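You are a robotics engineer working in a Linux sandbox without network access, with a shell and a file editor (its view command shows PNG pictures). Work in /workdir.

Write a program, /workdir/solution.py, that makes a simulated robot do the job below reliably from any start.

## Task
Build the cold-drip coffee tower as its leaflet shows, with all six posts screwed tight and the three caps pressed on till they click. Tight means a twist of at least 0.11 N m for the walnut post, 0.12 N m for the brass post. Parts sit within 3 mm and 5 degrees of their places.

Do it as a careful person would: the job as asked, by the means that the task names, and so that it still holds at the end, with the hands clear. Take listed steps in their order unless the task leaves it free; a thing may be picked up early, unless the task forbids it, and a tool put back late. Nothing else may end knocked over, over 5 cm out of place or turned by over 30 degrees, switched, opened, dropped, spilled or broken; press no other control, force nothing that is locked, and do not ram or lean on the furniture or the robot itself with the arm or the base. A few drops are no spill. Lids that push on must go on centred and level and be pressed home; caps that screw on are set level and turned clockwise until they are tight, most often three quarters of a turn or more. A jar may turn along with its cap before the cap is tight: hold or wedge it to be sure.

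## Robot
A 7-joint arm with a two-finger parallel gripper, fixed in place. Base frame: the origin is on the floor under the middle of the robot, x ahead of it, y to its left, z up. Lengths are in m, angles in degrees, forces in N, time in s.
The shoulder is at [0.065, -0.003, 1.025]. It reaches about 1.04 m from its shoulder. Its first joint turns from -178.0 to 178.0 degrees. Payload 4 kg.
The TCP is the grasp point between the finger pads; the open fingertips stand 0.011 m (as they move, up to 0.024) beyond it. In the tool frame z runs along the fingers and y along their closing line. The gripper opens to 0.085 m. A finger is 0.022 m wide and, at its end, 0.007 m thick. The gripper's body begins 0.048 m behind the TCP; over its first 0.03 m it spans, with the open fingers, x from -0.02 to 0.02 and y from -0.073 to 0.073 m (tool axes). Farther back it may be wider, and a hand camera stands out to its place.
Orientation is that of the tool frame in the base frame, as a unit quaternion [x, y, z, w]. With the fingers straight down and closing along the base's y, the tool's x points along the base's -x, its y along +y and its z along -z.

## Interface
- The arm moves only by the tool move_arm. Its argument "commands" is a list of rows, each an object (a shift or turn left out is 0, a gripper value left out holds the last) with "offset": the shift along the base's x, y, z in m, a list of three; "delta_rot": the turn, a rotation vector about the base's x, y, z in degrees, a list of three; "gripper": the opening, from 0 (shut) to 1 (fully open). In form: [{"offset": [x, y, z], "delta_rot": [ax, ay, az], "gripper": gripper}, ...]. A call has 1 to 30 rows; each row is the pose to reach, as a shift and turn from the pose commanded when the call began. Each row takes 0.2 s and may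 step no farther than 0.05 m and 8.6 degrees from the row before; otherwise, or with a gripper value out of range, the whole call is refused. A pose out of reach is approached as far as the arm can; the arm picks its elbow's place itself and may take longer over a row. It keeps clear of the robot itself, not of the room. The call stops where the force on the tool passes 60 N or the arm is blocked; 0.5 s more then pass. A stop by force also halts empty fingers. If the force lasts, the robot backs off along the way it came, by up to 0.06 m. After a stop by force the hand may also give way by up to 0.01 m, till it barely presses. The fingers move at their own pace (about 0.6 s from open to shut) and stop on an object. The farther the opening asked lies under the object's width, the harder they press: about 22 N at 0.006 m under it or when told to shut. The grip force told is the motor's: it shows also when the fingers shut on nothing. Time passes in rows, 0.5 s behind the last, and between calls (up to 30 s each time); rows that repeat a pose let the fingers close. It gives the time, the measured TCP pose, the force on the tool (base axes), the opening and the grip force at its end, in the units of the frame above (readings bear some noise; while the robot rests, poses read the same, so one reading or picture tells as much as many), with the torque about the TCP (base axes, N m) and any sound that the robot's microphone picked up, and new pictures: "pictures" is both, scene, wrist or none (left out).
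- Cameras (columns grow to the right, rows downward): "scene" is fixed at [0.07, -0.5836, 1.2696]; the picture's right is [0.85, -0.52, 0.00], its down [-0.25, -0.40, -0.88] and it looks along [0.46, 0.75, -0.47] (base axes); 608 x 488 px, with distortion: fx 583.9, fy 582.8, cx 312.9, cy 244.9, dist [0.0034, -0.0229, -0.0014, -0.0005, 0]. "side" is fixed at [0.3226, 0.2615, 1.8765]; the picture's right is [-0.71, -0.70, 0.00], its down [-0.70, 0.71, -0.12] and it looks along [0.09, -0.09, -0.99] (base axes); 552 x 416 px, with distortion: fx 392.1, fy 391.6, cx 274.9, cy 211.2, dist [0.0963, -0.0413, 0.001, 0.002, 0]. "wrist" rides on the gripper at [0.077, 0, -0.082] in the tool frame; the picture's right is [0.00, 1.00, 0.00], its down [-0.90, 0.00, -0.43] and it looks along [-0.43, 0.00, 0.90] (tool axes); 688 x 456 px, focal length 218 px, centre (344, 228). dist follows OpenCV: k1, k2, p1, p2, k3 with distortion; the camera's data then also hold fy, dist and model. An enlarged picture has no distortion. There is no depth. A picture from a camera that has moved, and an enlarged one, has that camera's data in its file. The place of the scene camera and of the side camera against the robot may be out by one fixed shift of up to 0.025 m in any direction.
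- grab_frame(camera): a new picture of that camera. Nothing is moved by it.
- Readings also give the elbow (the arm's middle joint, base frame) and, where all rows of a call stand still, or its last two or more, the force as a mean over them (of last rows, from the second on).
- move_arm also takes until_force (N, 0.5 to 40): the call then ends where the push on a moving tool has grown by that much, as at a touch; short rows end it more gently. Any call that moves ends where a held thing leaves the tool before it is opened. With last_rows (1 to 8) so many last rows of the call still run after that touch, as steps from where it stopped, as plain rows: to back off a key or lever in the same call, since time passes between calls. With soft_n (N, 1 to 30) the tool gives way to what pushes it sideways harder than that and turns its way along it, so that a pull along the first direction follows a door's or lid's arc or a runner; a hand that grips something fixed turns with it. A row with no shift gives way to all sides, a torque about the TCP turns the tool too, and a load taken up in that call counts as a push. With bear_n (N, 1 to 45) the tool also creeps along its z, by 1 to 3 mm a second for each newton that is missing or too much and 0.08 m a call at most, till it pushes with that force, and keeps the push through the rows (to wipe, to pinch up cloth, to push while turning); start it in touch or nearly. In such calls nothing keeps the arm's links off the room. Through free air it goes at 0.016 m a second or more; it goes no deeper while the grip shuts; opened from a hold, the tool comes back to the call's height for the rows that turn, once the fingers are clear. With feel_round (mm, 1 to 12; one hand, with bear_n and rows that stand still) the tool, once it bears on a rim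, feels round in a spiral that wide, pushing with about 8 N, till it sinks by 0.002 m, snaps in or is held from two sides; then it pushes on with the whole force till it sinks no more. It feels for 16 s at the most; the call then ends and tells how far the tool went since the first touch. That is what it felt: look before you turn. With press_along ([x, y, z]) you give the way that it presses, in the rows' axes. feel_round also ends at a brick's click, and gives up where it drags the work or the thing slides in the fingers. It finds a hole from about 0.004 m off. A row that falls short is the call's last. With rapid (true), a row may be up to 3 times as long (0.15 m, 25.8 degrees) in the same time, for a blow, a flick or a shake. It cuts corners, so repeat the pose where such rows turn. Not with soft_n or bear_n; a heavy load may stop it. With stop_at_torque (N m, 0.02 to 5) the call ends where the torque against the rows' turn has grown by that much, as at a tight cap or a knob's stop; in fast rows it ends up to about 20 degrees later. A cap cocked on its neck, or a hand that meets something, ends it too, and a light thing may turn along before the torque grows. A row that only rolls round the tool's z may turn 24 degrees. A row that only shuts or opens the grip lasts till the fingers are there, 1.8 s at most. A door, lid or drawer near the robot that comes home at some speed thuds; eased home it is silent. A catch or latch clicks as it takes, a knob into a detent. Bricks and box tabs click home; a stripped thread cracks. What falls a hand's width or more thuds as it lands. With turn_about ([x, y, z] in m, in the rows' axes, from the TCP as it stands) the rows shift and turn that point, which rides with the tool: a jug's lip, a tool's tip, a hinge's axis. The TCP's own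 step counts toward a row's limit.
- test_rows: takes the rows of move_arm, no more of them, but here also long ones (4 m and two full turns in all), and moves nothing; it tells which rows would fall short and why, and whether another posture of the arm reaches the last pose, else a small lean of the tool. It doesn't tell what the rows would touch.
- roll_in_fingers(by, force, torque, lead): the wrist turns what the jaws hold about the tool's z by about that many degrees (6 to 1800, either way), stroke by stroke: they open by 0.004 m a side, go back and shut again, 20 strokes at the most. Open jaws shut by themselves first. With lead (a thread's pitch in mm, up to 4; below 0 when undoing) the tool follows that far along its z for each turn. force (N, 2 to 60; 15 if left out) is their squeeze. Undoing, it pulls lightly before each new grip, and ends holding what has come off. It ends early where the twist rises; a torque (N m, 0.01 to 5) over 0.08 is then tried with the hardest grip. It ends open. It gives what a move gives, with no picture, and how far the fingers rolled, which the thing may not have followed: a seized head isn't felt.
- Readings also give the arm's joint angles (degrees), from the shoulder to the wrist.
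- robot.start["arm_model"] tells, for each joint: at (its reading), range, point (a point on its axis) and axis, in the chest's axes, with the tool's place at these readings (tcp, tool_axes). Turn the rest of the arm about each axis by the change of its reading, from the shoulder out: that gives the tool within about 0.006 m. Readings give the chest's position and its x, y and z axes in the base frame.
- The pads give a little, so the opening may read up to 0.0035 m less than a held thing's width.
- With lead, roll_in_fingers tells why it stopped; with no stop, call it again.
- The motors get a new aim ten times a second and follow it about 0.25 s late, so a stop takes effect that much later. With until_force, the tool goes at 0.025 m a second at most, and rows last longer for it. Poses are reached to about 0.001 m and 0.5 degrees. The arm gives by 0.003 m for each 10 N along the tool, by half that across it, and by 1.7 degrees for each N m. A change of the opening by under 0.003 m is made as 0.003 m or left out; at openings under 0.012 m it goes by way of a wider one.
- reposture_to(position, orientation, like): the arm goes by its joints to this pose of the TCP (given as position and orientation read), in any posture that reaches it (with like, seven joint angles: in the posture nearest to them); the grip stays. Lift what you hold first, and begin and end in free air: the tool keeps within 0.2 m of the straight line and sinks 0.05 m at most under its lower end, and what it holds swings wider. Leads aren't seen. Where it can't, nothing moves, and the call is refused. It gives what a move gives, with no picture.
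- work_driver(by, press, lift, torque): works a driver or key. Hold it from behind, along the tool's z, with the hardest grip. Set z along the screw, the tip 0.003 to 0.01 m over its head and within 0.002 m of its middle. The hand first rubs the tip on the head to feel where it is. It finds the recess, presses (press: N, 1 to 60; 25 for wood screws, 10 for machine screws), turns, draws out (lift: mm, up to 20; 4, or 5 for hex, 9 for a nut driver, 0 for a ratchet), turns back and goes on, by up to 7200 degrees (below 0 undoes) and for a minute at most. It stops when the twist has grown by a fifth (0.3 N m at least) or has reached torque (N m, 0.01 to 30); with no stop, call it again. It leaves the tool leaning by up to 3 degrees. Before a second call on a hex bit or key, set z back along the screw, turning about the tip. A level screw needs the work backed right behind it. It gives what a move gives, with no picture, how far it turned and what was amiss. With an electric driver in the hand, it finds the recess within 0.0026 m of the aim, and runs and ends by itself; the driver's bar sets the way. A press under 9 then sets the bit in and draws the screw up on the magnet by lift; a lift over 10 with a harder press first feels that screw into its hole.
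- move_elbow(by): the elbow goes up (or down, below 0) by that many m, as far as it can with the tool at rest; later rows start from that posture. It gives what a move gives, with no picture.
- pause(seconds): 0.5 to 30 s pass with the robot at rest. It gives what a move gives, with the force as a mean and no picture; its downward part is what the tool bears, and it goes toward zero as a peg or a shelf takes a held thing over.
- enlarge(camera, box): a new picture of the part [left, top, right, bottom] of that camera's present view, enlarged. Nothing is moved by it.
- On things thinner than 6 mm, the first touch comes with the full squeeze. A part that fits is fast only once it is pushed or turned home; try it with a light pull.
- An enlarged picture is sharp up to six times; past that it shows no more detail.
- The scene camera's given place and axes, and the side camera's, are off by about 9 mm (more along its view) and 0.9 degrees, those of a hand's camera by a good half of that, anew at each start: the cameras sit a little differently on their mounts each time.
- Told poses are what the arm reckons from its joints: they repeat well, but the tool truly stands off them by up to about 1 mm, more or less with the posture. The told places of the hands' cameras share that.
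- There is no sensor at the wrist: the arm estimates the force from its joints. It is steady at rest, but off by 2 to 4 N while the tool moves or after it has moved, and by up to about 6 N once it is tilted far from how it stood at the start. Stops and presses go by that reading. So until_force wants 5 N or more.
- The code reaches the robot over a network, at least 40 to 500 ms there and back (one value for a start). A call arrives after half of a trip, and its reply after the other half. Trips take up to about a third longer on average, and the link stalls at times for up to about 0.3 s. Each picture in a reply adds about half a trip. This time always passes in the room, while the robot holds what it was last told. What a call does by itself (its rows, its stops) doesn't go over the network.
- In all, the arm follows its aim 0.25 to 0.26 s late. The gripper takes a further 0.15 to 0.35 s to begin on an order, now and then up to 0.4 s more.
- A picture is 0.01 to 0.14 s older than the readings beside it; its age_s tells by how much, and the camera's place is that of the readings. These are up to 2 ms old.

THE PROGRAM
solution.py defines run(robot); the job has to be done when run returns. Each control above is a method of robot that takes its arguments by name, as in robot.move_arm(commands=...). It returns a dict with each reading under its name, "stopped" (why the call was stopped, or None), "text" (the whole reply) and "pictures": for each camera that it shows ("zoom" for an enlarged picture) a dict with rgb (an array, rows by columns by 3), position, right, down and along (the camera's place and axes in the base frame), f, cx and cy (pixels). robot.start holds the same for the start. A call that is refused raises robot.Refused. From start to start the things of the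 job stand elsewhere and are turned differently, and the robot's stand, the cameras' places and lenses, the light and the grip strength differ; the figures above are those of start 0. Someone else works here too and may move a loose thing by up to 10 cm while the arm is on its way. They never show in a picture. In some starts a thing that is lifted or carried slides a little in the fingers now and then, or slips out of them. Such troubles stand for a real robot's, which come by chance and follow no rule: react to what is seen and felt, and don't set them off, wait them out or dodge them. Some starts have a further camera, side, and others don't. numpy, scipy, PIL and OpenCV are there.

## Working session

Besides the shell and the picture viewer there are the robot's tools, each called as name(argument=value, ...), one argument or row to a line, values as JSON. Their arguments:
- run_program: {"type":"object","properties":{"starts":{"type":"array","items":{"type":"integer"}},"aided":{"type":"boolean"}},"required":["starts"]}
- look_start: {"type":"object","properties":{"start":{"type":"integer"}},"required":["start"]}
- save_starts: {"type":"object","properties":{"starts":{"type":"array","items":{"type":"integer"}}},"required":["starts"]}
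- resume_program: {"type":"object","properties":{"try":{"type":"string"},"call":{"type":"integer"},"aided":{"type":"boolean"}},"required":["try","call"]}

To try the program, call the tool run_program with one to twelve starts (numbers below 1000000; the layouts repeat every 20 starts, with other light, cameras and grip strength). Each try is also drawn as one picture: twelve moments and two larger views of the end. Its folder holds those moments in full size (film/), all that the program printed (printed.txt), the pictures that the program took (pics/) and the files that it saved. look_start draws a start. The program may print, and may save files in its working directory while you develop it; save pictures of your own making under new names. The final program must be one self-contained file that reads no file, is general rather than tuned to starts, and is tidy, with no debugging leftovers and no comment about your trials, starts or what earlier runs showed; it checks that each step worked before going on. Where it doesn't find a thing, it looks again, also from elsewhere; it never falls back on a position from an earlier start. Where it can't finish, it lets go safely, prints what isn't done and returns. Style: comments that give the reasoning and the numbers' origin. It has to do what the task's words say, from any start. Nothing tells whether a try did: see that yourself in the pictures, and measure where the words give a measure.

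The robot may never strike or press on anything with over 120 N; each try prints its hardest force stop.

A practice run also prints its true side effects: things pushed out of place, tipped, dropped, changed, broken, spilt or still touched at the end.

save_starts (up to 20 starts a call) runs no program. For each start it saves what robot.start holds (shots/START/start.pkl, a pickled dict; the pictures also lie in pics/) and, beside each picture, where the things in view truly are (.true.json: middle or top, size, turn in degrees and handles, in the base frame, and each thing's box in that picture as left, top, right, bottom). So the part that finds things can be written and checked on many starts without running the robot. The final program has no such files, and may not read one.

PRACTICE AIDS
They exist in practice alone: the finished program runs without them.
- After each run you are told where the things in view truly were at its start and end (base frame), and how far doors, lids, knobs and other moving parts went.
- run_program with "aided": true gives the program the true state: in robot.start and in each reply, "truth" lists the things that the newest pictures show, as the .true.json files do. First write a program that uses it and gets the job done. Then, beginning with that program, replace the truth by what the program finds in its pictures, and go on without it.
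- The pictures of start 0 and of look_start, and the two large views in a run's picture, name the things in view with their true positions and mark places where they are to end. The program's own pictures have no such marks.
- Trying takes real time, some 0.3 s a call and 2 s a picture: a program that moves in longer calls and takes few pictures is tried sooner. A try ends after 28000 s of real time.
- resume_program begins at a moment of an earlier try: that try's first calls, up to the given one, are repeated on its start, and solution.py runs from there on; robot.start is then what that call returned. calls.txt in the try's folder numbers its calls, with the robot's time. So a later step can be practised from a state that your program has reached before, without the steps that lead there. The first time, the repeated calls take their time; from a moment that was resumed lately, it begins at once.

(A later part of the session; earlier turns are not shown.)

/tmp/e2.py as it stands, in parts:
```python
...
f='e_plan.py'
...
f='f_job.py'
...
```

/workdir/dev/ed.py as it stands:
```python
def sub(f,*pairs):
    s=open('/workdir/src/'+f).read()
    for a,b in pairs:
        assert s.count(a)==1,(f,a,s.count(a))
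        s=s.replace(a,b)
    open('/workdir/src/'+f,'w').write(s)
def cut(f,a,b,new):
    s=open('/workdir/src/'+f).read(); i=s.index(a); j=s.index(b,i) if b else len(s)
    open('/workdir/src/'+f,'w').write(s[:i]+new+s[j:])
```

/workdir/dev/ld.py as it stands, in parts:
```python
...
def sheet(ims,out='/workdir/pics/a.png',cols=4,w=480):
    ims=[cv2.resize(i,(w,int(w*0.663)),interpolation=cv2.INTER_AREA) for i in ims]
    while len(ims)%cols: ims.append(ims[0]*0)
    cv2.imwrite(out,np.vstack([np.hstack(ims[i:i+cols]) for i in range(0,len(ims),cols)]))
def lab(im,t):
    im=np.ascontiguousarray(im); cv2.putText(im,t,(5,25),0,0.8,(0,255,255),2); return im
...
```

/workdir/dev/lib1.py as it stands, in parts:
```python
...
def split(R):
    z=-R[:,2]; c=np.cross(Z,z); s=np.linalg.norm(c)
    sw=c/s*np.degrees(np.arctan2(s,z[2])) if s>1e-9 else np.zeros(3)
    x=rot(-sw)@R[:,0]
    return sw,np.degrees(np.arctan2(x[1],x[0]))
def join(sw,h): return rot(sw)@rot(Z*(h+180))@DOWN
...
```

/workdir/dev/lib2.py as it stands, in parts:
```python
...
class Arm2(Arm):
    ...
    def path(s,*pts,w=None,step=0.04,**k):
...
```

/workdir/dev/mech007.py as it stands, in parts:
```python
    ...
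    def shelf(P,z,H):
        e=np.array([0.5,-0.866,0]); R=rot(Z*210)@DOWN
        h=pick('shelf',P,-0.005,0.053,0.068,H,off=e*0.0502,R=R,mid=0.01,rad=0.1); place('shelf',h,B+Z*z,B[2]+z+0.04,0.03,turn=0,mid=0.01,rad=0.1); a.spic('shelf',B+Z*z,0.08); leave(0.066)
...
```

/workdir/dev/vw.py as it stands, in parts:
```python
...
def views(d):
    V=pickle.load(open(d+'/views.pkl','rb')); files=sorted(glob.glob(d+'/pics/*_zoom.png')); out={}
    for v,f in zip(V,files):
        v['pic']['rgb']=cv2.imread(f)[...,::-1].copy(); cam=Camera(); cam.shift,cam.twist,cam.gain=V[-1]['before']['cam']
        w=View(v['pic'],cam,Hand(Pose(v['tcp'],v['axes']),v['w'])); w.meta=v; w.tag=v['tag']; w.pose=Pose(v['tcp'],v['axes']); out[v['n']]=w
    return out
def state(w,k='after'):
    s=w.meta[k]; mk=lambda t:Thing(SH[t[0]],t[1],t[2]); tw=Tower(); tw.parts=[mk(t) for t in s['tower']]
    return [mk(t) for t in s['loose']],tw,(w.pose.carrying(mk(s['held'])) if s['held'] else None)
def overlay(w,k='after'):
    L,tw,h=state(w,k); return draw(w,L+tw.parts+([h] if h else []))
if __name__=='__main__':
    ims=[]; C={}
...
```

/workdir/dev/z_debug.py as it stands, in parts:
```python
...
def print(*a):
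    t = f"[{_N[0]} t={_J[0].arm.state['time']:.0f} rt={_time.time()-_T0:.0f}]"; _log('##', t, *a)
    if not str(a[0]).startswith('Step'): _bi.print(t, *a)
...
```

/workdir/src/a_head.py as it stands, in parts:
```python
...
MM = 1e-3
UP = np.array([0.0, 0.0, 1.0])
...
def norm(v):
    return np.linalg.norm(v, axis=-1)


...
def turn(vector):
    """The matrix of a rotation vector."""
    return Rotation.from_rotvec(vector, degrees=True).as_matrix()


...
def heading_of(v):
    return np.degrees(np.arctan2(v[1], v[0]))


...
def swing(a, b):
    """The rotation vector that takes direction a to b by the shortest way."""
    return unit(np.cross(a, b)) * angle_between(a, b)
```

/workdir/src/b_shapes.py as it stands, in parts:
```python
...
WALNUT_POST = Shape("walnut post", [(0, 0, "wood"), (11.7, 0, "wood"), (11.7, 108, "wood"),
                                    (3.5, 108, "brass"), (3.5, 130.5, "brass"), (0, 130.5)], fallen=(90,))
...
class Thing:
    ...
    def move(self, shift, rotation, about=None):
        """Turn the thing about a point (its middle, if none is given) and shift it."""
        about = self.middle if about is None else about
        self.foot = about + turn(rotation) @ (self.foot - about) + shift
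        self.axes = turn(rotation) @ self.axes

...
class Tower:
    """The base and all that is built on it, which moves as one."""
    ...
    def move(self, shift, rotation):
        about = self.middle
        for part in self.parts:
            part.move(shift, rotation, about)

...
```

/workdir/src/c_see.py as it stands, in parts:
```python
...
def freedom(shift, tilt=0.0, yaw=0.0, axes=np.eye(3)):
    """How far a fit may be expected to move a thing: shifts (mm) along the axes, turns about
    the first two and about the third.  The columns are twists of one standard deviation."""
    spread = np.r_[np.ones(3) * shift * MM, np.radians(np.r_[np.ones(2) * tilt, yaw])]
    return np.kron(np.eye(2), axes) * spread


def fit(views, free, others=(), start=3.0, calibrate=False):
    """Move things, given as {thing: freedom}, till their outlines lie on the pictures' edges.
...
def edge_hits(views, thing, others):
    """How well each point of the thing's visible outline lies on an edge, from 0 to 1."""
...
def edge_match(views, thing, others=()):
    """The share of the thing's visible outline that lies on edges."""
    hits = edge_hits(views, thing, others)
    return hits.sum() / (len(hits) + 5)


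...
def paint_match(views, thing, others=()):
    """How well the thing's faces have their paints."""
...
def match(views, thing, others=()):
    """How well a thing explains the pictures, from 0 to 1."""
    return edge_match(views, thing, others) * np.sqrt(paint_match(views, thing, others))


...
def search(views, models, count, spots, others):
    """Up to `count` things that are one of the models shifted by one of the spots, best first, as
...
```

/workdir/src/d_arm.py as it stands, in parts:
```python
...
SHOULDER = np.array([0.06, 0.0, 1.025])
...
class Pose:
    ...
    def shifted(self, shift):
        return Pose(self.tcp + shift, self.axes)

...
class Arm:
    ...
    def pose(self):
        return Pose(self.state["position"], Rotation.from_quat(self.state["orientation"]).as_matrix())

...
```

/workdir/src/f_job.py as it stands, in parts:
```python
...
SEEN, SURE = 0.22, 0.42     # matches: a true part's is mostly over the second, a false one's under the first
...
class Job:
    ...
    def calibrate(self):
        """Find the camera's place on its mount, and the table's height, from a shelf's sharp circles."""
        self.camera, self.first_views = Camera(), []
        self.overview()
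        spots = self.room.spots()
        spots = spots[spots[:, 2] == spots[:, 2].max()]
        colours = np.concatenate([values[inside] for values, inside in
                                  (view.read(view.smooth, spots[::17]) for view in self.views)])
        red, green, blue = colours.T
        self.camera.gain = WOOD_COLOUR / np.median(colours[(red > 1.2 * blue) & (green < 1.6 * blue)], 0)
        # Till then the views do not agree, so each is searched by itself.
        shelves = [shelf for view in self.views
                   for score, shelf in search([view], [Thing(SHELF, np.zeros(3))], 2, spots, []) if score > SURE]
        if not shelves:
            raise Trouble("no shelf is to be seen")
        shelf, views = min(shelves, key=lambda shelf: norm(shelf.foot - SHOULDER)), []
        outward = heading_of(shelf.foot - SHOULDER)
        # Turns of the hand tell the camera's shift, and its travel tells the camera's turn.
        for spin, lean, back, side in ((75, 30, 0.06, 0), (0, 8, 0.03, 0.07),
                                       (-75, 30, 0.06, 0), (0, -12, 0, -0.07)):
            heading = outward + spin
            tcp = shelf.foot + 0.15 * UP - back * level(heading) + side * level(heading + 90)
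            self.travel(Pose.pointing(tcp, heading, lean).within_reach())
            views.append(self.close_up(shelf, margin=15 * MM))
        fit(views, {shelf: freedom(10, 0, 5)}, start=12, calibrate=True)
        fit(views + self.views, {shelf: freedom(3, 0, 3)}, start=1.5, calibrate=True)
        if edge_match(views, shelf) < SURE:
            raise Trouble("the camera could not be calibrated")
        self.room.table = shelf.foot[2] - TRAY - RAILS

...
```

```bash
cd /workdir; for s in 70 73; do echo == $s; grep -v '^  [0-9]' runs/013_start$s/dbg.txt | grep -v '^     ' | grep -v '^sight\|^TRANS\|^confirm' | cut -c1-150 | grep -v 'Step'; done; grep -h 'roll_i' runs/013_start7[03]/dbg.txt | sed 's/.*el=[-0-9]* //' | sort | uniq -c | sort -rn | head -30
```

```text
== 70
calibrated [-4.6  3.8  5.7] [-7.2  0.7  0.5] 748.7703872388788 [11.6 11.5 12.6]
survey board 2040 tower ('base@[619.2  99.  748.8] tilt 0.0 h0', np.float64(-0.2), np.float64(0.63)) 
LOWERED beaker foot off [0.6 0.1 0.3] tilt 0.0
accept 50 beaker [0.8 0.4 0.2] tilt 0.1 m=0.78
## [55 t=183 rt=317]   the cap is not where it was seen
survey board 2074 tower ('base@[619.   99.1 748.8] tilt 0.0 h0', np.float64(0.1), np.float64(0.64)) 
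LOWERED beaker lid foot off [0.1 0.4 0.4] tilt 0.2
accept 94 beaker lid [0.3 0.4 0.2] tilt 0.4 m=0.82
LOWERED walnut post foot off [ 2.7 -0.3  3.2] tilt 0.6
accept 107 walnut post [1.2 0.3 4.1] tilt 0.3 m=0.40
LOWERED walnut post foot off [0.2 0.2 3.5] tilt 0.0
accept 126 walnut post [ 0.2 -0.   3.8] tilt 0.4 m=0.33
LOWERED walnut post foot off [1.2 0.2 4.2] tilt 0.2
accept 145 walnut post [0.8 0.5 4.5] tilt 0.4 m=0.44
LOWERED shelf foot off [ 0.3  0.3 -0. ] tilt 0.2
accept 165 shelf [0.2 0.3 0.2] tilt 0.4 m=0.61
LOWERED filter cup foot off [ 0.9 -0.2 -1.1] tilt 0.2
accept 182 filter cup [ 0.4 -0.2 -0.7] tilt 0.3 m=0.47
LOWERED drip screen foot off [ 1.8  0.1 -0.9] tilt 0.4
accept 196 drip screen [-0.2  0.3  0.5] tilt 0.7 m=0.55
LOWERED brass post foot off [1.8 0.5 4. ] tilt 0.3
accept 209 brass post [1.6 0.5 4.2] tilt 0.3 m=0.36
LOWERED brass post foot off [0.7 0.2 4.3] tilt 0.2
accept 228 brass post [0.5 0.4 4.6] tilt 0.4 m=0.45
LOWERED brass post foot off [ 4.1 -0.8  3.3] tilt 0.8
accept 255 brass post [ 2.8 -0.9  4. ] tilt 0.4 m=0.38
LOWERED shelf foot off [ 0.6 -0.3  0.2] tilt 0.1
accept 277 shelf [ 0.5 -0.2  0.2] tilt 0.3 m=0.58
LOWERED cap foot off [1.  0.2 0.8] tilt 0.4
accept 294 cap [0.9 0.1 1.1] tilt 0.3 m=0.63
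LOWERED cap foot off [1.3 0.2 1.2] tilt 0.2
accept 314 cap [1.5 0.  1.2] tilt 0.4 m=0.62
LOWERED cap foot off [ 1.  -0.2  0.6] tilt 0.3
accept 335 cap [ 1.1 -0.2  0.8] tilt 0.2 m=0.60
LOWERED jar foot off [ 1.  -0.2  0.1] tilt 0.3
accept 356 jar [0.7 0.1 0.2] tilt 0.2 m=0.55
LOWERED jar lid foot off [ 0.6 -0.1 -0. ] tilt 0.1
accept 371 jar lid [ 0.4 -0.5  0.2] tilt 0.4 m=0.54
## [371 t=1587 rt=2469] The tower is built.
== 73
calibrated [ -0.6  -4.3 -11.1] [ 2.4  2.3 -0.3] 748.8041074416506 [10.1  9.1  8.9]
survey board 2040 tower ('base@[521.1 248.6 748.8] tilt 0.0 h0', np.float64(-0.0), np.float64(0.6)) 
LOWERED beaker foot off [ -1.6   1.7 -11.1] tilt 0.2
accept 49 beaker [ -1.3   1.2 -10.9] tilt 0.7 m=0.24
## [49 t=182 rt=299]   the beaker does not sit in its place
survey board 2040 tower ('base@[520.7 248.4 748.8] tilt 0.0 h0', np.float64(0.3), np.float64(0.53)) 
accept 74 beaker [ 0.5  1.1 -0.1] tilt 0.0 m=0.69
LOWERED beaker lid foot off [0.5 0.2 0.7] tilt 0.4
accept 93 beaker lid [ 1.  -0.1  0.4] tilt 0.4 m=0.82
LOWERED walnut post foot off [0.6 0.3 3.8] tilt 0.0
accept 106 walnut post [0.6 0.3 4.2] tilt 0.4 m=0.34
LOWERED walnut post foot off [-0.9  1.4  4.1] tilt 0.2
accept 125 walnut post [-0.9  1.4  4.3] tilt 0.4 m=0.53
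LOWERED walnut post foot off [0.7 0.4 3.9] tilt 0.1
accept 144 walnut post [0.1 0.5 4.4] tilt 0.4 m=0.40
LOWERED shelf foot off [0.2 0.6 0.5] tilt 0.1
accept 164 shelf [-0.1  0.5  0.4] tilt 0.1 m=0.67
LOWERED filter cup foot off [ 0.4  0.5 -1.1] tilt 0.1
accept 181 filter cup [ 0.3  0.3 -0.9] tilt 0.4 m=0.46
LOWERED drip screen foot off [ 0.6  0.6 -0.9] tilt 0.1
accept 195 drip screen [-0.1 -0.4  0.2] tilt 0.7 m=0.52
LOWERED brass post foot off [0.5 0.4 3.8] tilt 0.2
accept 208 brass post [0.5 0.2 4. ] tilt 0.4 m=0.44
LOWERED brass post foot off [0.2 1.4 3.5] tilt 0.2
accept 227 brass post [-0.5  0.9  4.4] tilt 0.5 m=0.46
LOWERED brass post foot off [-0.1 -0.   3.8] tilt 0.2
accept 248 brass post [0.6 0.1 3.8] tilt 0.6 m=0.41
LOWERED shelf foot off [ 0.3 -0.1 -0. ] tilt 0.2
accept 270 shelf [ 0.3 -0.2 -0. ] tilt 0.2 m=0.58
LOWERED cap foot off [-0.2 -0.3  0.5] tilt 0.2
accept 288 cap [-0.1 -0.4  0.8] tilt 0.2 m=0.57
LOWERED cap foot off [-1.  -0.1  0.8] tilt 0.5
accept 315 cap [-0.8 -0.4  0.9] tilt 0.5 m=0.65
LOWERED cap foot off [0.5 0.1 0.7] tilt 0.3
accept 336 cap [0.4 0.6 0.7] tilt 0.4 m=0.59
LOWERED jar foot off [-0.3 -0.3 -0.5] tilt 0.3
accept 357 jar [-0.1 -0.4 -0.4] tilt 0.2 m=0.64
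LOWERED jar lid foot off [ -94.9 -362.4 -263.7] tilt 1.4
## [364 t=1639 rt=2455]   the part slipped out of the fingers
survey board 2108 tower ('base@[519.5 248.5 748.8] tilt 0.0 h0', np.float64(0.1), np.float64(0.55)) 
LOWERED jar lid foot off [  -9.7 -185.4 -206.3] tilt 2.8
## [396 t=1742 rt=2607]   the part slipped out of the fingers
survey board 2108 tower ('base@[519.6 248.5 748.8] tilt 0.0 h0', np.float64(0.0), np.float64(0.57)) 
LOWERED jar lid foot off [ 0.1  0.2 -0.3] tilt 0.2
accept 435 jar lid [ 0.   0.  -0.2] tilt 0.4 m=0.60
## [435 t=1860 rt=2789] The tower is built.
      4 {'fingers rolled': 910.0, 'strokes': 6} 
      4 {'fingers rolled': 144.0, 'strokes': 3} the twist at the wrist rose to the torque asked for
      4 {'fingers rolled': 143.0, 'strokes': 3} the twist at the wrist rose to the torque asked for
      2 {'fingers rolled': 930.0, 'strokes': 6} 
      2 {'fingers rolled': 920.0, 'strokes': 6} 
      2 {'fingers rolled': 900.0, 'strokes': 6} 
      2 {'fingers rolled': 890.0, 'strokes': 6} 
      2 {'fingers rolled': 193.0, 'strokes': 4} the twist at the wrist rose to the torque asked for
      1 {'fingers rolled': 140.0, 'strokes': 3} the twist at the wrist rose to the torque asked for
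      1 {'fingers rolled': 120.0, 'strokes': 3} the twist at the wrist rose to the torque asked for
```

```bash
cd /workdir; grep -A14 'TRANSFER jar lid' runs/013_start73/dbg.txt | cut -c1-230 | grep -v '^     '; echo; grep -B14 -A6 'LOWERED brass post foot off \[ 4.1' runs/013_start70/dbg.txt | cut -c1-230; echo; grep -B12 -A4 'LOWERED beaker foot' runs/013_start73/dbg.txt | cut -c1-230
```

```text
TRANSFER jar lid@[ 401.6 -154.1  748.8] tilt 0.0 h89 -> jar lid@[ 520.   248.3 1051.8] tilt 0.0 h0 lean 0/0 [-0.  28.1  5.7] [ 0.  92.7 -1.4]
  358 move_a 30  t=1624 p=[ 400.9 -154.3  887.9] e=[-0.7 -0.2  0.2] F=[-0.7  0.8  0.7] w=30.2 j=[-14  21  13 114  -6  46   1] el=-21  
  359 move_a 3  t=1625 p=[ 400.8 -154.   837.9] e=[-0.8  0.1  0.2] F=[2.1 1.4 0.2] w=30.2 j=[-16  26  12 118  -8  36   3] el=-23  
confirm 360 jar lid@[ 401.8 -153.5  748.8] tilt 0.0 h-91 m=0.55 e=0.71
  361 move_a 10 {'until_force': 8} t=1629 p=[ 402.1 -153.9  792.9] e=[ 0.3 -0.4  0.2] F=[0.8 0.2 1.2] w=30.2 j=[-17  32  10 120 -11  28   5] el=-21  
  362 move_a 1  t=1631 p=[ 402.4 -153.8  793.4] e=[ 0.6 -0.3  0.7] F=[0.9 0.4 2.1] w=15.8 j=[-17  32  10 120 -11  28   5] el=-22  
  363 move_a 4  t=1633 p=[ 401.8 -153.6  807.6] e=[-0.  -0.1 -0.1] F=[ 0.7 -0.3 -1.2] w=15.8 j=[-17  30  10 119 -10  31   4] el=-22  
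  364 move_a 30  t=1639 p=[ 426.8 -114.7  832.7] e=[0. 0. 0.] F=[ 0.7 -0.6 -0.4] w=3.2 j=[-11  29   9 115  -7  38   2] el=-18  stopped in row 6: the held thing left the tool; the commanded pose is now the measured one
LOWERED jar lid foot off [ -94.9 -362.4 -263.7] tilt 1.4
## [364 t=1639 rt=2455]   the part slipped out of the fingers
  365 move_a 14  t=1643 p=[ 427.2 -114.7 1199.3] e=[0.4 0.  0.5] F=[ 0.5  0.4 -0.2] w=3.2 j=[ -9  11  12  66  -2 104  -3] el=-7  
  366 repost 0  t=1646 p=[ 362.2  360.5 1198.9] e=[0. 0. 0.] F=[2.3 0.4 0. ] w=3.2 j=[49 15 -1 61  0 93  0] el=7  
  367 move_a 5  t=1648 p=[ 361.6  359.1 1199.1] e=[-0.5 -0.9  0.3] F=[ 1.3 -0.2  0.6] w=3.2 j=[49 15 -1 62  0 93  0] el=7  
  369 move_a 10  t=1652 p=[ 404.5  492.  1198.6] e=[ 0.4  0.5 -0.2] F=[ 1.2  0.5 -0.1] w=3.2 j=[54 34 -2 33  2 98  0] el=9  
  371 move_a 11  t=1657 p=[ 545.6  352.9 1198.3] e=[ 0.2  0.2 -0.5] F=[1.  0.6 0.2] w=3.2 j=[36 33  2 35 -1 97  1] el=3  
--
TRANSFER jar lid@[ 408.8 -143.2  748.8] tilt 0.0 h-86 -> jar lid@[ 520.1  248.2 1051.8] tilt 0.0 h0 lean 0/0 [ 0.  28.4 -7.3] [ 0.  92.7 -1.3]
  390 move_e 0 {'by': 0.2} t=1722 p=[ 409.6 -143.9  849.3] e=[0. 0. 0.] F=[ 0.5  1.2 -0.7] w=29.9 j=[ -6  26  22 116 -14  40 -45] el=-45  
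  391 move_a 14  t=1726 p=[ 408.7 -142.8  837.4] e=[-0.1  0.4 -0.3] F=[0.9 0.7 0.6] w=29.9 j=[-19  27   4 117  -3  37  10] el=-4  
confirm 392 jar lid@[ 409.1 -143.3  748.8] tilt 0.2 h1 m=0.58 e=0.76
  393 move_a 9 {'until_force': 8} t=1730 p=[ 409.2 -143.2  792.8] e=[-0.1  0.1  0.1] F=[0.2 0.9 0.4] w=29.9 j=[-20  33   3 119  -4  29  11] el=-4  
  394 move_a 1  t=1732 p=[ 409.3 -143.1  793.3] e=[0.  0.2 0.6] F=[0.1 1.1 0.5] w=15.8 j=[-20  33   3 119  -4  29  11] el=-4  
  395 move_a 4  t=1734 p=[ 409.3 -143.   808.1] e=[0.  0.3 0.4] F=[ 1.2  0.1 -1.5] w=15.8 j=[-20  31   4 118  -3  31  11] el=-3  
  396 move_a 30  t=1742 p=[512.5  63.1 890. ] e=[0. 0. 0.] F=[ 1.6  0.7 -0.8] w=4.3 j=[ 5 32 -4 95  3 57  5] el=17  stopped in row 18: the held thing left the tool; the commanded pose is now the measured on
LOWERED jar lid foot off [  -9.7 -185.4 -206.3] tilt 2.8
## [396 t=1742 rt=2607]   the part slipped out of the fingers
  397 move_a 12  t=1746 p=[ 512.1   63.3 1198.7] e=[-0.4  0.2 -0.1] F=[ 0.9  2.1 -0.7] w=4.3 j=[  6  25  -4  47   2 111   6] el=11  
  398 repost 0  t=1749 p=[ 361.4  360.1 1199.2] e=[0. 0. 0.] F=[ 2.1  0.6 -0.3] w=4.3 j=[49 15 -1 62  0 93  0] el=8  
  399 move_a 5  t=1751 p=[ 363.1  359.7 1198.6] e=[ 1.  -0.3 -0.2] F=[1.3 0.6 0.1] w=4.3 j=[49 16 -1 61  0 94  0] el=7  
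  401 move_a 9  t=1754 p=[ 403.6  491.6 1198.8] e=[-0.5  0.1 -0. ] F=[1.2 1.5 0.2] w=4.3 j=[54 33 -2 35  2 97 -1] el=9  
  403 move_a 11  t=1758 p=[ 545.5  352.9 1198.9] e=[0.1 0.2 0.1] F=[-0.4  1.5 -0.6] w=4.3 j=[36 33  1 35 -1 97  1] el=4  
--
TRANSFER jar lid@[490.4  55.2 756.8] tilt 0.0 h0 -> jar lid@[ 520.1  248.1 1051.8] tilt 0.0 h0 lean 0/0 [ 0.  36.1  7.3] [ 0.  92.7 -1.3]
  421 move_e 0 {'by': 0.2} t=1822 p=[490.1  54.4 855. ] e=[0. 0. 0.] F=[0.9 1.  0.1] w=30.2 j=[ 21  31  20 106 -14  46 -46] el=-46  
  422 move_a 12  t=1826 p=[490.4  55.4 845.9] e=[0.  0.2 0.2] F=[ 0.4 -0.3  1. ] w=30.2 j=[ 11  31   6 106  -4  43  -4] el=-10  
confirm 423 jar lid@[490.1  55.4 756.8] tilt 0.3 h-15 m=0.55 e=0.71
  424 move_a 10 {'until_force': 8} t=1830 p=[489.7  55.6 801. ] e=[-0.6  0.2  0.3] F=[0.  0.2 0.2] w=30.2 j=[ 10  36   5 108  -5  36  -2] el=-9  
  425 move_a 1  t=1832 p=[490.5  55.6 801.5] e=[0.2 0.2 0.8] F=[ 0.  -0.1  0.8] w=15.8 j=[ 10  36   5 108  -5  36  -2] el=-8  
  426 move_a 4  t=1833 p=[491.5  55.8 816.1] e=[1.2 0.4 0.4] F=[ 0.4  1.2 -1.8] w=15.8 j=[ 11  34   5 107  -5  39  -3] el=-8  
  427 move_a 30  t=1846 p=[ 519.6  228.5 1140.3] e=[-0.6  0.2 -0.6] F=[ 1.2 -0.2 -0.2] w=15.8 j=[ 25  30  -2  49   1 102   1] el=9  
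  428 move_a 3  t=1848 p=[ 519.7  247.9 1127.9] e=[-0.7 -0.2 -0.6] F=[ 1.2  0.7 -0.3] w=15.8 j=[ 27  31  -3  50   1 100   1] el=11  
sight 429 held moved [-0.4  0.8 -0.2] [-0.3 -0.  -0. ] goal [ 520.   248.4 1051.8] moved [-0.1  0.2 -0. ] yaw -0.1 e=0.73 p=0.53 tower=0.62
  430 move_a 2  t=1852 p=[ 519.5  249.2 1108.8] e=[-0.8  0.2  0.5] F=[ 0.9  0.8 -0.5] w=15.8 j=[27 30 -3 55  1 95  1] el=11  
sight 431 held moved [0.3 0.2 0.1] [-0.1 -0.1  0. ] goal [ 519.9  248.2 1051.8] moved [-0.1 -0.2  0. ] yaw -0.1 e=0.72 p=0.56 tower=0.60
  432 move_a 14 {'until_force': 10} t=1857 p=[ 519.8  249.  1096.2] e=[0. 0. 0.] F=[-0.1  0.8  1.2] w=15.8 j=[26 30 -3 58  1 92  1] el=12  stopped in row 11: the force on the tool changed by as much as was asked; the commanded po
LOWERED jar lid foot off [ 0.1  0.2 -0.3] tilt 0.2
  433 move_a 1  t=1859 p=[ 519.9  248.9 1096.1] e=[ 0.1 -0.1 -0.1] F=[ 1.1  1.2 -0.1] w=30.2 j=[26 30 -3 58  1 93  1] el=12  

  239 move_a 1  t=1104 p=[579.2 414.5 858.3] e=[-0.2 -0.1  0.7] F=[ 0.3 -0.8  0.5] w=18.0 j=[38 59 -2 44  2 77  6] el=10  
  240 move_a 4  t=1106 p=[579.6 414.9 873.7] e=[0.2 0.3 1.1] F=[ 0.5 -0.3 -1.6] w=18.0 j=[38 58 -2 43  2 79  6] el=9  
  241 move_a 30  t=1114 p=[ 587.6   46.5 1047.1] e=[ 0.2 -0.5 -0.9] F=[ 0.1 -0.6 -0.9] w=18.0 j=[11 31 11 64 -5 85 -1] el=-16  
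  242 move_a 1  t=1116 p=[ 586.9   47.2 1027.9] e=[-0.5  0.2  0.1] F=[ 0.6 -0.2 -0.1] w=18.0 j=[11 31 11 68 -6 82 -1] el=-16  
sight 243 held moved [0.2 0.7 0.1] [-0.6 -0.1  0. ] goal [587.1  47.4 888.8] moved [-0.5  0.6  0. ] yaw -0.0 e=0.66 p=0.57 tower=0.55
  244 move_a 2  t=1118 p=[ 586.8   47.3 1007.9] e=[ 0.3 -0.   0. ] F=[ 0.5 -0.3 -1.2] w=18.0 j=[10 32 10 70 -6 78 -1] el=-17  
sight 245 held moved [-0.2 -0.1 -0.1] [-0.  -0.1  0. ] goal [586.3  47.9 888.8] moved [-0.8  0.5 -0. ] yaw -0.3 e=0.67 p=0.42 tower=0.45
  246 move_a 15 {'until_force': 10} t=1122 p=[ 585.8   47.7 1002.4] e=[0. 0. 0.] F=[ 0.3 -0.6  0.4] w=18.0 j=[10 32 10 71 -6 78 -1] el=-16  stopped in row 7: the force on the tool changed by as much as was asked; the commanded pos
  247 move_a 2  t=1123 p=[ 586.1   47.  1027. ] e=[ 0.3 -0.7 -0.8] F=[ 0.7 -0.8 -1.9] w=18.0 j=[10 31 10 68 -6 82 -1] el=-16  
sight 248 held moved [0.2 0.1 0.1] [-0.2 -0.2 -0. ] goal [587.9  47.2 888.8] moved [ 1.7 -0.7 -0. ] yaw 0.3 e=0.59 p=0.54 tower=0.58
  249 move_a 2  t=1125 p=[ 586.3   47.1 1008.6] e=[-0.7  0.3  0.8] F=[ 0.7 -1.1 -1. ] w=18.0 j=[10 31 10 72 -6 77 -1] el=-16  
sight 250 held moved [-0.4 -0.1 -0.2] [ 0.3 -0.1 -0. ] goal [586.   47.9 888.8] moved [-1.9  0.8  0. ] yaw -0.4 e=0.67 p=0.49 tower=0.44
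  251 move_a 15 {'until_force': 10} t=1129 p=[ 585.4   48.3 1002.4] e=[0. 0. 0.] F=[ 0.4 -0.9  0.1] w=18.0 j=[11 32 10 72 -6 77 -1] el=-15  stopped in row 8: the force on the tool changed by as much as was asked; the commanded pos
  252 move_a 2 {'bear_n': 10, 'feel_round': 3, 'press_along': [0, 0, -1]} t=1137 p=[588.2  46.9 993.5] e=[0. 0. 0.] F=[ 1.1 -1.   0.5] w=18.0 j=[10 32 10 74 -6 74 -1] el=-15  stopped in row 2: it sank and bears again, or is held f
LOWERED brass post foot off [ 4.1 -0.8  3.3] tilt 0.8
  253 move_a 1  t=1139 p=[588.1  46.9 993.5] e=[-0.1  0.   0. ] F=[ 0.8 -1.6  0. ] w=30.8 j=[10 32 10 74 -6 74 -1] el=-15  
  254 move_a 4  t=1140 p=[ 586.5   46.2 1063.6] e=[-0.4 -0.1 -0.5] F=[0.3 0.1 0.4] w=30.8 j=[10 30 10 64 -5 86 -2] el=-14  
accept 255 brass post [ 2.8 -0.9  4. ] tilt 0.4 m=0.38
  256 move_a 6  t=1143 p=[ 586.2   48.4 1060.9] e=[0.2 0.5 0.1] F=[ 0.7 -1.2 -0.2] w=30.8 j=[10 31  9 62 -4 87  3] el=-11  
  257 move_a 14 {'until_force': 8} t=1146 p=[586.6  47.9 993.3] e=[ 0.6 -0.  -0.3] F=[ 0.7 -0.2  0.2] w=30.8 j=[10 32  8 72 -4 76  4] el=-12  
  258 roll_i 0 {'by': 1800, 'lead': 1.25, 'torque': 0.15} t=1209 p=[589.6  47.  991.6] e=[0. 0. 0.] F=[ 1.3 -1.  -0.3] w=28.0 j=[  29   37   46   73  -26   80 -171] el=-98 {'fingers rolled': 910.0, 'strokes': 6} 

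TRANSFER beaker@[617.9 660.5 748.8] tilt 0.0 h-136 -> beaker@[521.1 248.6 770.8] tilt 0.0 h0 lean 30/30 [-4.1 46.5  7.9] [-40.2  50.8 119.2]
  36 move_a 12  t=154 p=[593.9 636.  861.5] e=[ 0.2 -0.3 -0.5] F=[ 0.3  1.4 -0.4] w=72.0 j=[ 46  64 -16  43  23  46 -17] el=39  
confirm 37 beaker@[617.9 660.4 748.8] tilt 0.0 h130 m=0.79 e=0.80
  38 move_a 13 {'until_force': 8} t=158 p=[615.2 657.8 809.8] e=[0.1 0.1 0.4] F=[0.4 0.7 0.5] w=72.0 j=[ 47  73 -16  31  23  48 -14] el=31  
  39 move_a 1  t=160 p=[615.1 657.8 810.2] e=[-0.   0.1  0.8] F=[0.1 0.8 0.8] w=56.9 j=[ 47  73 -16  31  23  47 -14] el=31  
  40 move_a 4  t=162 p=[615.4 657.8 824.5] e=[0.3 0.1 0.1] F=[ 1.3  0.7 -1.7] w=56.9 j=[ 47  72 -16  30  22  49 -14] el=31  
  41 move_a 24  t=170 p=[518.6 251.4 861.7] e=[0.3 0.2 0.5] F=[-0.1  1.2  0.1] w=56.9 j=[  56   41   16   93   26   50 -107] el=-42  
sight 42 held moved [-6.9  0.1 12. ] [0.4 0.9 0.2] goal [521.  248.5 770.8] moved [-0.1 -0.   0. ] yaw -0.1 e=0.51 p=0.85 tower=0.55
  43 move_a 2  t=173 p=[519.4 251.  855.3] e=[-0.1  0.2  0.2] F=[-0.5  0.7 -0.5] w=56.9 j=[  55   41   16   93   26   49 -106] el=-41  
sight 44 held moved [ 0.3  1.2 -3.2] [-0.4 -1.1 -0.2] goal [520.1 248.4 770.8] moved [-0.9 -0.1 -0. ] yaw 0.1 e=0.26 p=0.88 tower=0.59
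  45 move_a 13 {'until_force': 10} t=178 p=[517.8 253.  832. ] e=[-1.2  1.7  3.8] F=[-4.7  2.3  6.6] w=56.9 j=[  56   44   16   94   27   46 -108] el=-45  
  46 move_a 1  t=179 p=[517.6 252.9 832.1] e=[-0.2 -0.1  0.1] F=[-0.5  1.9  0.7] w=56.9 j=[  56   44   17   94   27   46 -109] el=-46  
LOWERED beaker foot off [ -1.6   1.7 -11.1] tilt 0.2
  47 move_a 1  t=180 p=[517.9 253.6 832. ] e=[0.1 0.6 0. ] F=[1.1 1.6 0. ] w=72.7 j=[  56   44   17   94   27   46 -109] el=-46  
  48 move_a 3  t=182 p=[499.8 271.8 877. ] e=[0.2 0.6 0.6] F=[0.  1.4 1.3] w=72.7 j=[  59   40   16   92   25   53 -108] el=-41  
accept 49 beaker [ -1.3   1.2 -10.9] tilt 0.7 m=0.24
## [49 t=182 rt=299]   the beaker does not sit in its place
```

```bash
cd /workdir; export OMP_NUM_THREADS=1 OPENBLAS_NUM_THREADS=1; cd dev; python - <<'EOF'
from vw import *
V=views('/workdir/runs/013_start73'); W=views('/workdir/runs/013_start70')
sheet([lab(overlay(V[42],'before'),'73 42 before'),lab(overlay(V[42]),'73 42 after'),lab(overlay(V[44]),'73 44 after'),lab(overlay(W[243]),'70 243'),lab(overlay(W[245]),'70 245'),lab(overlay(W[255],'before'),'70 255 before')],cols=3,w=660)
EOF
```

```text
(no output)
```

View /workdir/pics/a.png

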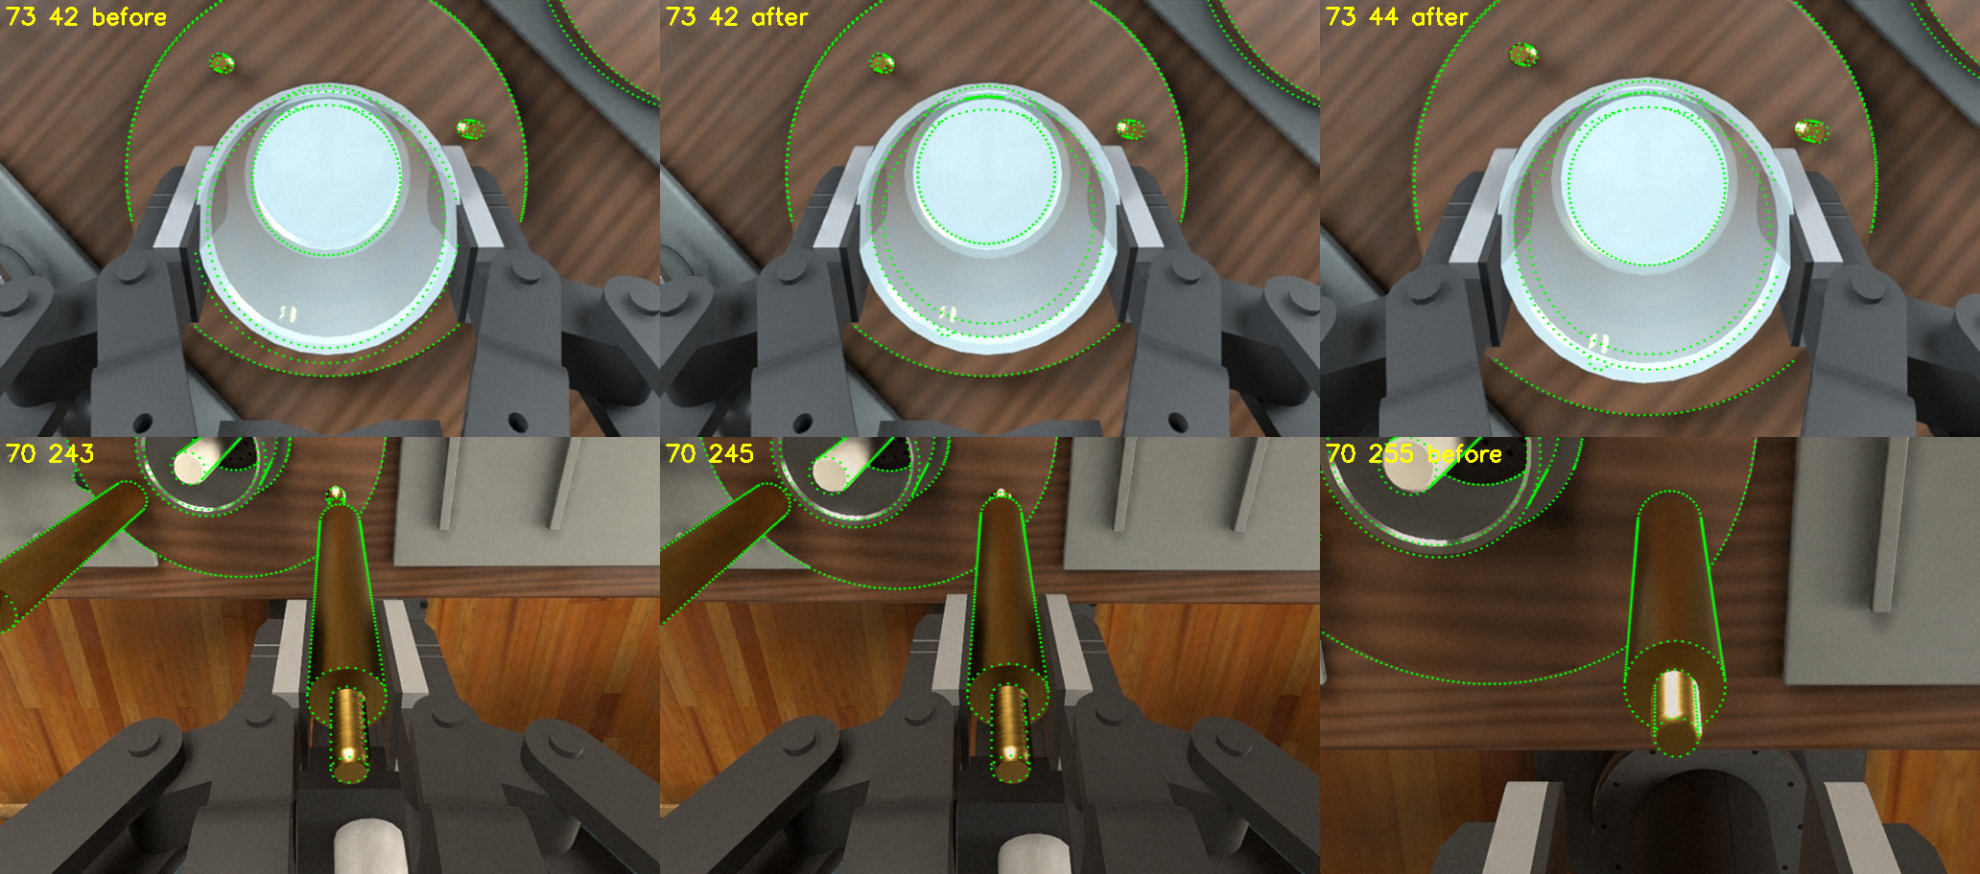

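```bash
cd /workdir; export OMP_NUM_THREADS=1 OPENBLAS_NUM_THREADS=1; python - <<'EOF'
import sys; sys.path.insert(0,'dev')
from ed import *
sub('f_job.py',('''        outward = heading_of(shelf.foot - SHOULDER)
''','''        shelf.move(0, swing(shelf.axis, UP))        # it lies level, whatever one view made of it
        outward = heading_of(shelf.foot - SHOULDER)
'''),
('''        if edge_match(views, shelf) < SURE:
''','''        if min(edge_match(some, shelf) for some in (views, self.views)) < 0.55:     # a true fit has 0.7
'''))
EOF
cd dev; cat > t17.py <<'EOF'
from vw import *
import re
def sights(d):
    V=views(d); out=[]
    for l in open(d+'/dbg.txt'):
        m=re.match(r'sight (\d+) ',l)
        if m and int(m[1]) in V: out.append(V[int(m[1])])
    return out
if __name__=='__main__':
  V=views('/workdir/runs/013_start73'); v=V[42]; L,tw,part=state(v,'before'); K=L+tw.parts
  axes = turn(UP * heading_of(v.pose.axes[:, 1]))
  for fr,st in ((((1,.5,2.5),(1,.7)),2.5),(((1,1,2.5),(1,.7)),2.5),(((1,1.5,2.5),(2,.7)),3.5),(((1,1,1),(1,.7)),3.5)):
    print(fr,st)
    for s in np.arange(0,25,4):
        t=part.shifted(-UP*s*MM); fit([v],{t:freedom(*fr,1,axes)},K,start=st); h=edge_hits([v],t,K)
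        print('  ',s,(t.middle-part.middle)*1e3,f'{t.tilt:.1f} e={edge_match([v],t,K):.2f} p={paint_match([v],t,K):.2f} n={len(h)}')
EOF
python t17.py; cd ..; grep -h '^sight' runs/01[0-3]*/dbg.txt | python -c "
import sys,re,numpy as np
R=[]
for l in sys.stdin:
    a=[np.array(x.split(),float) for x in re.findall(r'\[([^\]]*)\]',l)]
    R.append((np.linalg.norm(a[0]),np.linalg.norm(a[3]),float(re.search(r' e=(\S+)',l)[1]),float(l.split('tower=')[1])))
R=np.array(R); print(len(R)); print(np.percentile(R,[10,50,75,90,95,99],axis=0).round(2))"
```

```text
((1, 0.5, 2.5), (1, 0.7)) 2.5
   0 [ 0.58 -1.3  -3.56] 0.1 e=0.23 p=0.93 n=574
   4 [ 0.32 -0.97 -6.46] 1.5 e=0.20 p=0.95 n=563
   8 [-0.85 -0.68 -6.57] 0.9 e=0.27 p=0.87 n=533
   12 [-0.19  0.82 -9.63] 0.5 e=0.26 p=0.88 n=546
   16 [ -0.65   0.09 -13.89] 1.0 e=0.51 p=0.85 n=684
   20 [ -0.98   0.2  -15.56] 0.9 e=0.34 p=0.85 n=678
   24 [  0.06   1.06 -20.17] 2.0 e=0.32 p=0.86 n=663
((1, 1, 2.5), (1, 0.7)) 2.5
   0 [ 0.83 -1.54 -1.11] 0.0 e=0.73 p=0.93 n=588
   4 [ 0.6  -1.33 -3.49] 0.1 e=0.24 p=0.93 n=574
   8 [ 0.55 -2.03 -8.86] 0.5 e=0.30 p=0.89 n=555
   12 [ -0.3    1.02 -11.  ] 0.5 e=0.30 p=0.88 n=533
   16 [ -0.71   0.22 -14.82] 1.1 e=0.47 p=0.85 n=687
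   20 [ -1.31   0.47 -17.  ] 0.6 e=0.34 p=0.86 n=666
   24 [ -0.78   1.07 -21.48] 0.7 e=0.11 p=0.87 n=485
((1, 1.5, 2.5), (2, 0.7)) 3.5
   0 [ 0.9  -1.6  -0.57] 0.0 e=0.81 p=0.93 n=588
   4 [ 0.67 -1.38 -3.03] 0.1 e=0.31 p=0.93 n=576
   8 [-0.35 -0.84 -7.55] 1.1 e=0.19 p=0.90 n=554
   12 [ -1.62   0.47 -11.18] 0.5 e=0.27 p=0.87 n=518
   16 [ -1.77   0.8  -14.93] 1.3 e=0.39 p=0.88 n=532
   20 [  0.34   1.72 -19.12] 2.0 e=0.41 p=0.85 n=696
   24 [ -1.42   1.03 -21.96] 0.7 e=0.10 p=0.88 n=506
((1, 1, 1), (1, 0.7)) 3.5
   0 [ 0.93 -1.63 -0.3 ] 0.0 e=0.82 p=0.93 n=590
   4 [ 0.5  -1.22 -3.8 ] 0.0 e=0.19 p=0.92 n=574
   8 [-0.79 -0.46 -8.  ] 0.8 e=0.27 p=0.87 n=555
   12 [ -0.8    0.2  -11.92] 1.8 e=0.32 p=0.88 n=544
   16 [ -1.85   0.84 -15.57] 1.2 e=0.33 p=0.88 n=529
   20 [ -0.79   0.77 -19.67] 0.6 e=0.15 p=0.87 n=490
   24 [ -0.49   1.87 -23.65] 0.3 e=0.14 p=0.88 n=484
291
[[0.22 0.   0.36 0.02]
 [0.59 0.28 0.63 0.55]
 [1.01 0.54 0.73 0.64]
 [1.64 1.02 0.81 0.7 ]
 [2.94 1.28 0.85 0.72]
 [9.51 1.86 0.89 0.81]]
```

```bash
cd /workdir; export OMP_NUM_THREADS=1 OPENBLAS_NUM_THREADS=1; cd dev; cat > t18.py <<'EOF'
from t17 import *
import copy
def cp(tw):
    t=Tower(); t.parts=[p.shifted() for p in tw.parts]; return t
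V=views('/workdir/runs/013_start70')
for k in (243,245,248,250,255):
    v=V[k]; L,tw,_=state(v,'before'); part=state(v,'after')[2]; O=L+([part] if part else [])
    g=lambda t:min((p.foot for p in t.parts if p.shape is WALNUT_POST),key=lambda f:norm(f[:2]-[.587,.047]))
    print(k,'before',g(tw)*1e3,f'{edge_match([v],tw,O):.2f}')
    for fr,st in (((2,2,.3),3),((2,2,.3),1.5),((1,1,.3),2),((2,2,1.5),3)):
        t=cp(tw); fit([v],{t:freedom(fr,0,1)},O,start=st); print('   ',fr,st,g(t)*1e3,t.parts[0].foot*1e3,f'yaw {heading_of(t.parts[0].axes[:,0]):.1f} {edge_match([v],t,O):.2f}',' '.join(f'{p.shape.name[:3]} {edge_match([v],p,O+t.parts):.2f}/{len(edge_hits([v],p,O+t.parts))}' for p in t.parts if len(edge_hits([v],p,O+t.parts))>5))
EOF
python t18.py
```

```text
243 before [587.57  46.75 770.78] 0.49
    (2, 2, 0.3) 3 [587.08  47.37 770.78] [617.58 100.19 748.78] yaw -0.0 0.55 wal 0.54/20 she 0.62/147 fil 0.63/203 dri 0.34/126 bra 0.68/209
    (2, 2, 0.3) 1.5 [587.17  47.35 770.78] [617.63 100.2  748.78] yaw 0.0 0.56 wal 0.55/20 she 0.64/146 fil 0.65/204 dri 0.32/126 bra 0.68/209
    (1, 1, 0.3) 2 [587.3   47.32 770.79] [617.71 100.19 748.79] yaw 0.1 0.57 wal 0.56/21 she 0.66/146 fil 0.67/206 dri 0.30/124 bra 0.69/209
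    (2, 2, 1.5) 3 [587.05  47.37 770.81] [617.56 100.19 748.81] yaw -0.0 0.55 wal 0.57/20 she 0.61/147 fil 0.62/203 dri 0.34/126 bra 0.68/209
245 before [587.08  47.37 770.78] 0.48
    (2, 2, 0.3) 3 [586.27  47.88 770.78] [617.04 100.55 748.78] yaw -0.3 0.45 she 0.41/155 fil 0.57/227 dri 0.54/138 bra 0.62/180
    (2, 2, 0.3) 1.5 [586.21  47.88 770.78] [617.01 100.54 748.78] yaw -0.3 0.45 she 0.41/155 fil 0.56/227 dri 0.55/138 bra 0.62/180
    (1, 1, 0.3) 2 [586.34  47.85 770.79] [617.09 100.53 748.79] yaw -0.3 0.45 she 0.41/155 fil 0.57/227 dri 0.54/138 bra 0.62/180
    (2, 2, 1.5) 3 [586.25  47.89 770.78] [617.03 100.55 748.78] yaw -0.3 0.45 she 0.40/155 fil 0.56/227 dri 0.54/138 bra 0.62/180
248 before [586.27  47.88 770.78] 0.45
    (2, 2, 0.3) 3 [587.93  47.17 770.78] [618.17 100.15 748.78] yaw 0.3 0.58 wal 0.55/23 she 0.65/146 fil 0.70/199 dri 0.26/116 bra 0.69/219
    (2, 2, 0.3) 1.5 [587.95  47.17 770.78] [618.18 100.15 748.78] yaw 0.3 0.57 wal 0.55/23 she 0.64/146 fil 0.70/199 dri 0.26/115 bra 0.69/219
    (1, 1, 0.3) 2 [587.89  47.19 770.77] [618.14 100.17 748.77] yaw 0.3 0.57 wal 0.56/23 she 0.64/146 fil 0.71/200 dri 0.27/116 bra 0.68/219
    (2, 2, 1.5) 3 [587.94  47.18 770.69] [618.17 100.16 748.69] yaw 0.3 0.57 wal 0.55/23 she 0.63/146 fil 0.71/200 dri 0.26/115 bra 0.68/219
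250 before [587.93  47.17 770.78] 0.52
    (2, 2, 0.3) 3 [585.98  47.94 770.78] [616.85 100.55 748.78] yaw -0.4 0.44 she 0.43/151 fil 0.54/233 dri 0.57/144 bra 0.61/181
    (2, 2, 0.3) 1.5 [585.92  47.96 770.78] [616.82 100.56 748.78] yaw -0.4 0.43 she 0.42/152 fil 0.53/233 dri 0.58/144 bra 0.61/181
    (1, 1, 0.3) 2 [586.17  47.87 770.8 ] [616.98 100.52 748.8 ] yaw -0.3 0.44 she 0.45/153 fil 0.56/233 dri 0.54/143 bra 0.62/181
    (2, 2, 1.5) 3 [585.95  47.94 770.84] [616.84 100.54 748.84] yaw -0.4 0.43 she 0.42/151 fil 0.53/233 dri 0.58/144 bra 0.61/181
255 before [585.98  47.94 770.78] 0.37
    (2, 2, 0.3) 3 [585.71  48.16 770.78] [616.46 100.84 748.78] yaw -0.3 0.41 she 0.33/171 fil 0.57/335 dri 0.62/170
    (2, 2, 0.3) 1.5 [585.73  48.16 770.78] [616.47 100.85 748.78] yaw -0.3 0.42 she 0.33/171 fil 0.57/335 dri 0.62/168
    (1, 1, 0.3) 2 [585.75  48.16 770.79] [616.51 100.85 748.79] yaw -0.3 0.42 she 0.33/171 fil 0.58/335 dri 0.61/168
    (2, 2, 1.5) 3 [585.71  48.16 770.81] [616.46 100.84 748.81] yaw -0.3 0.41 she 0.33/171 fil 0.57/335 dri 0.62/170
```

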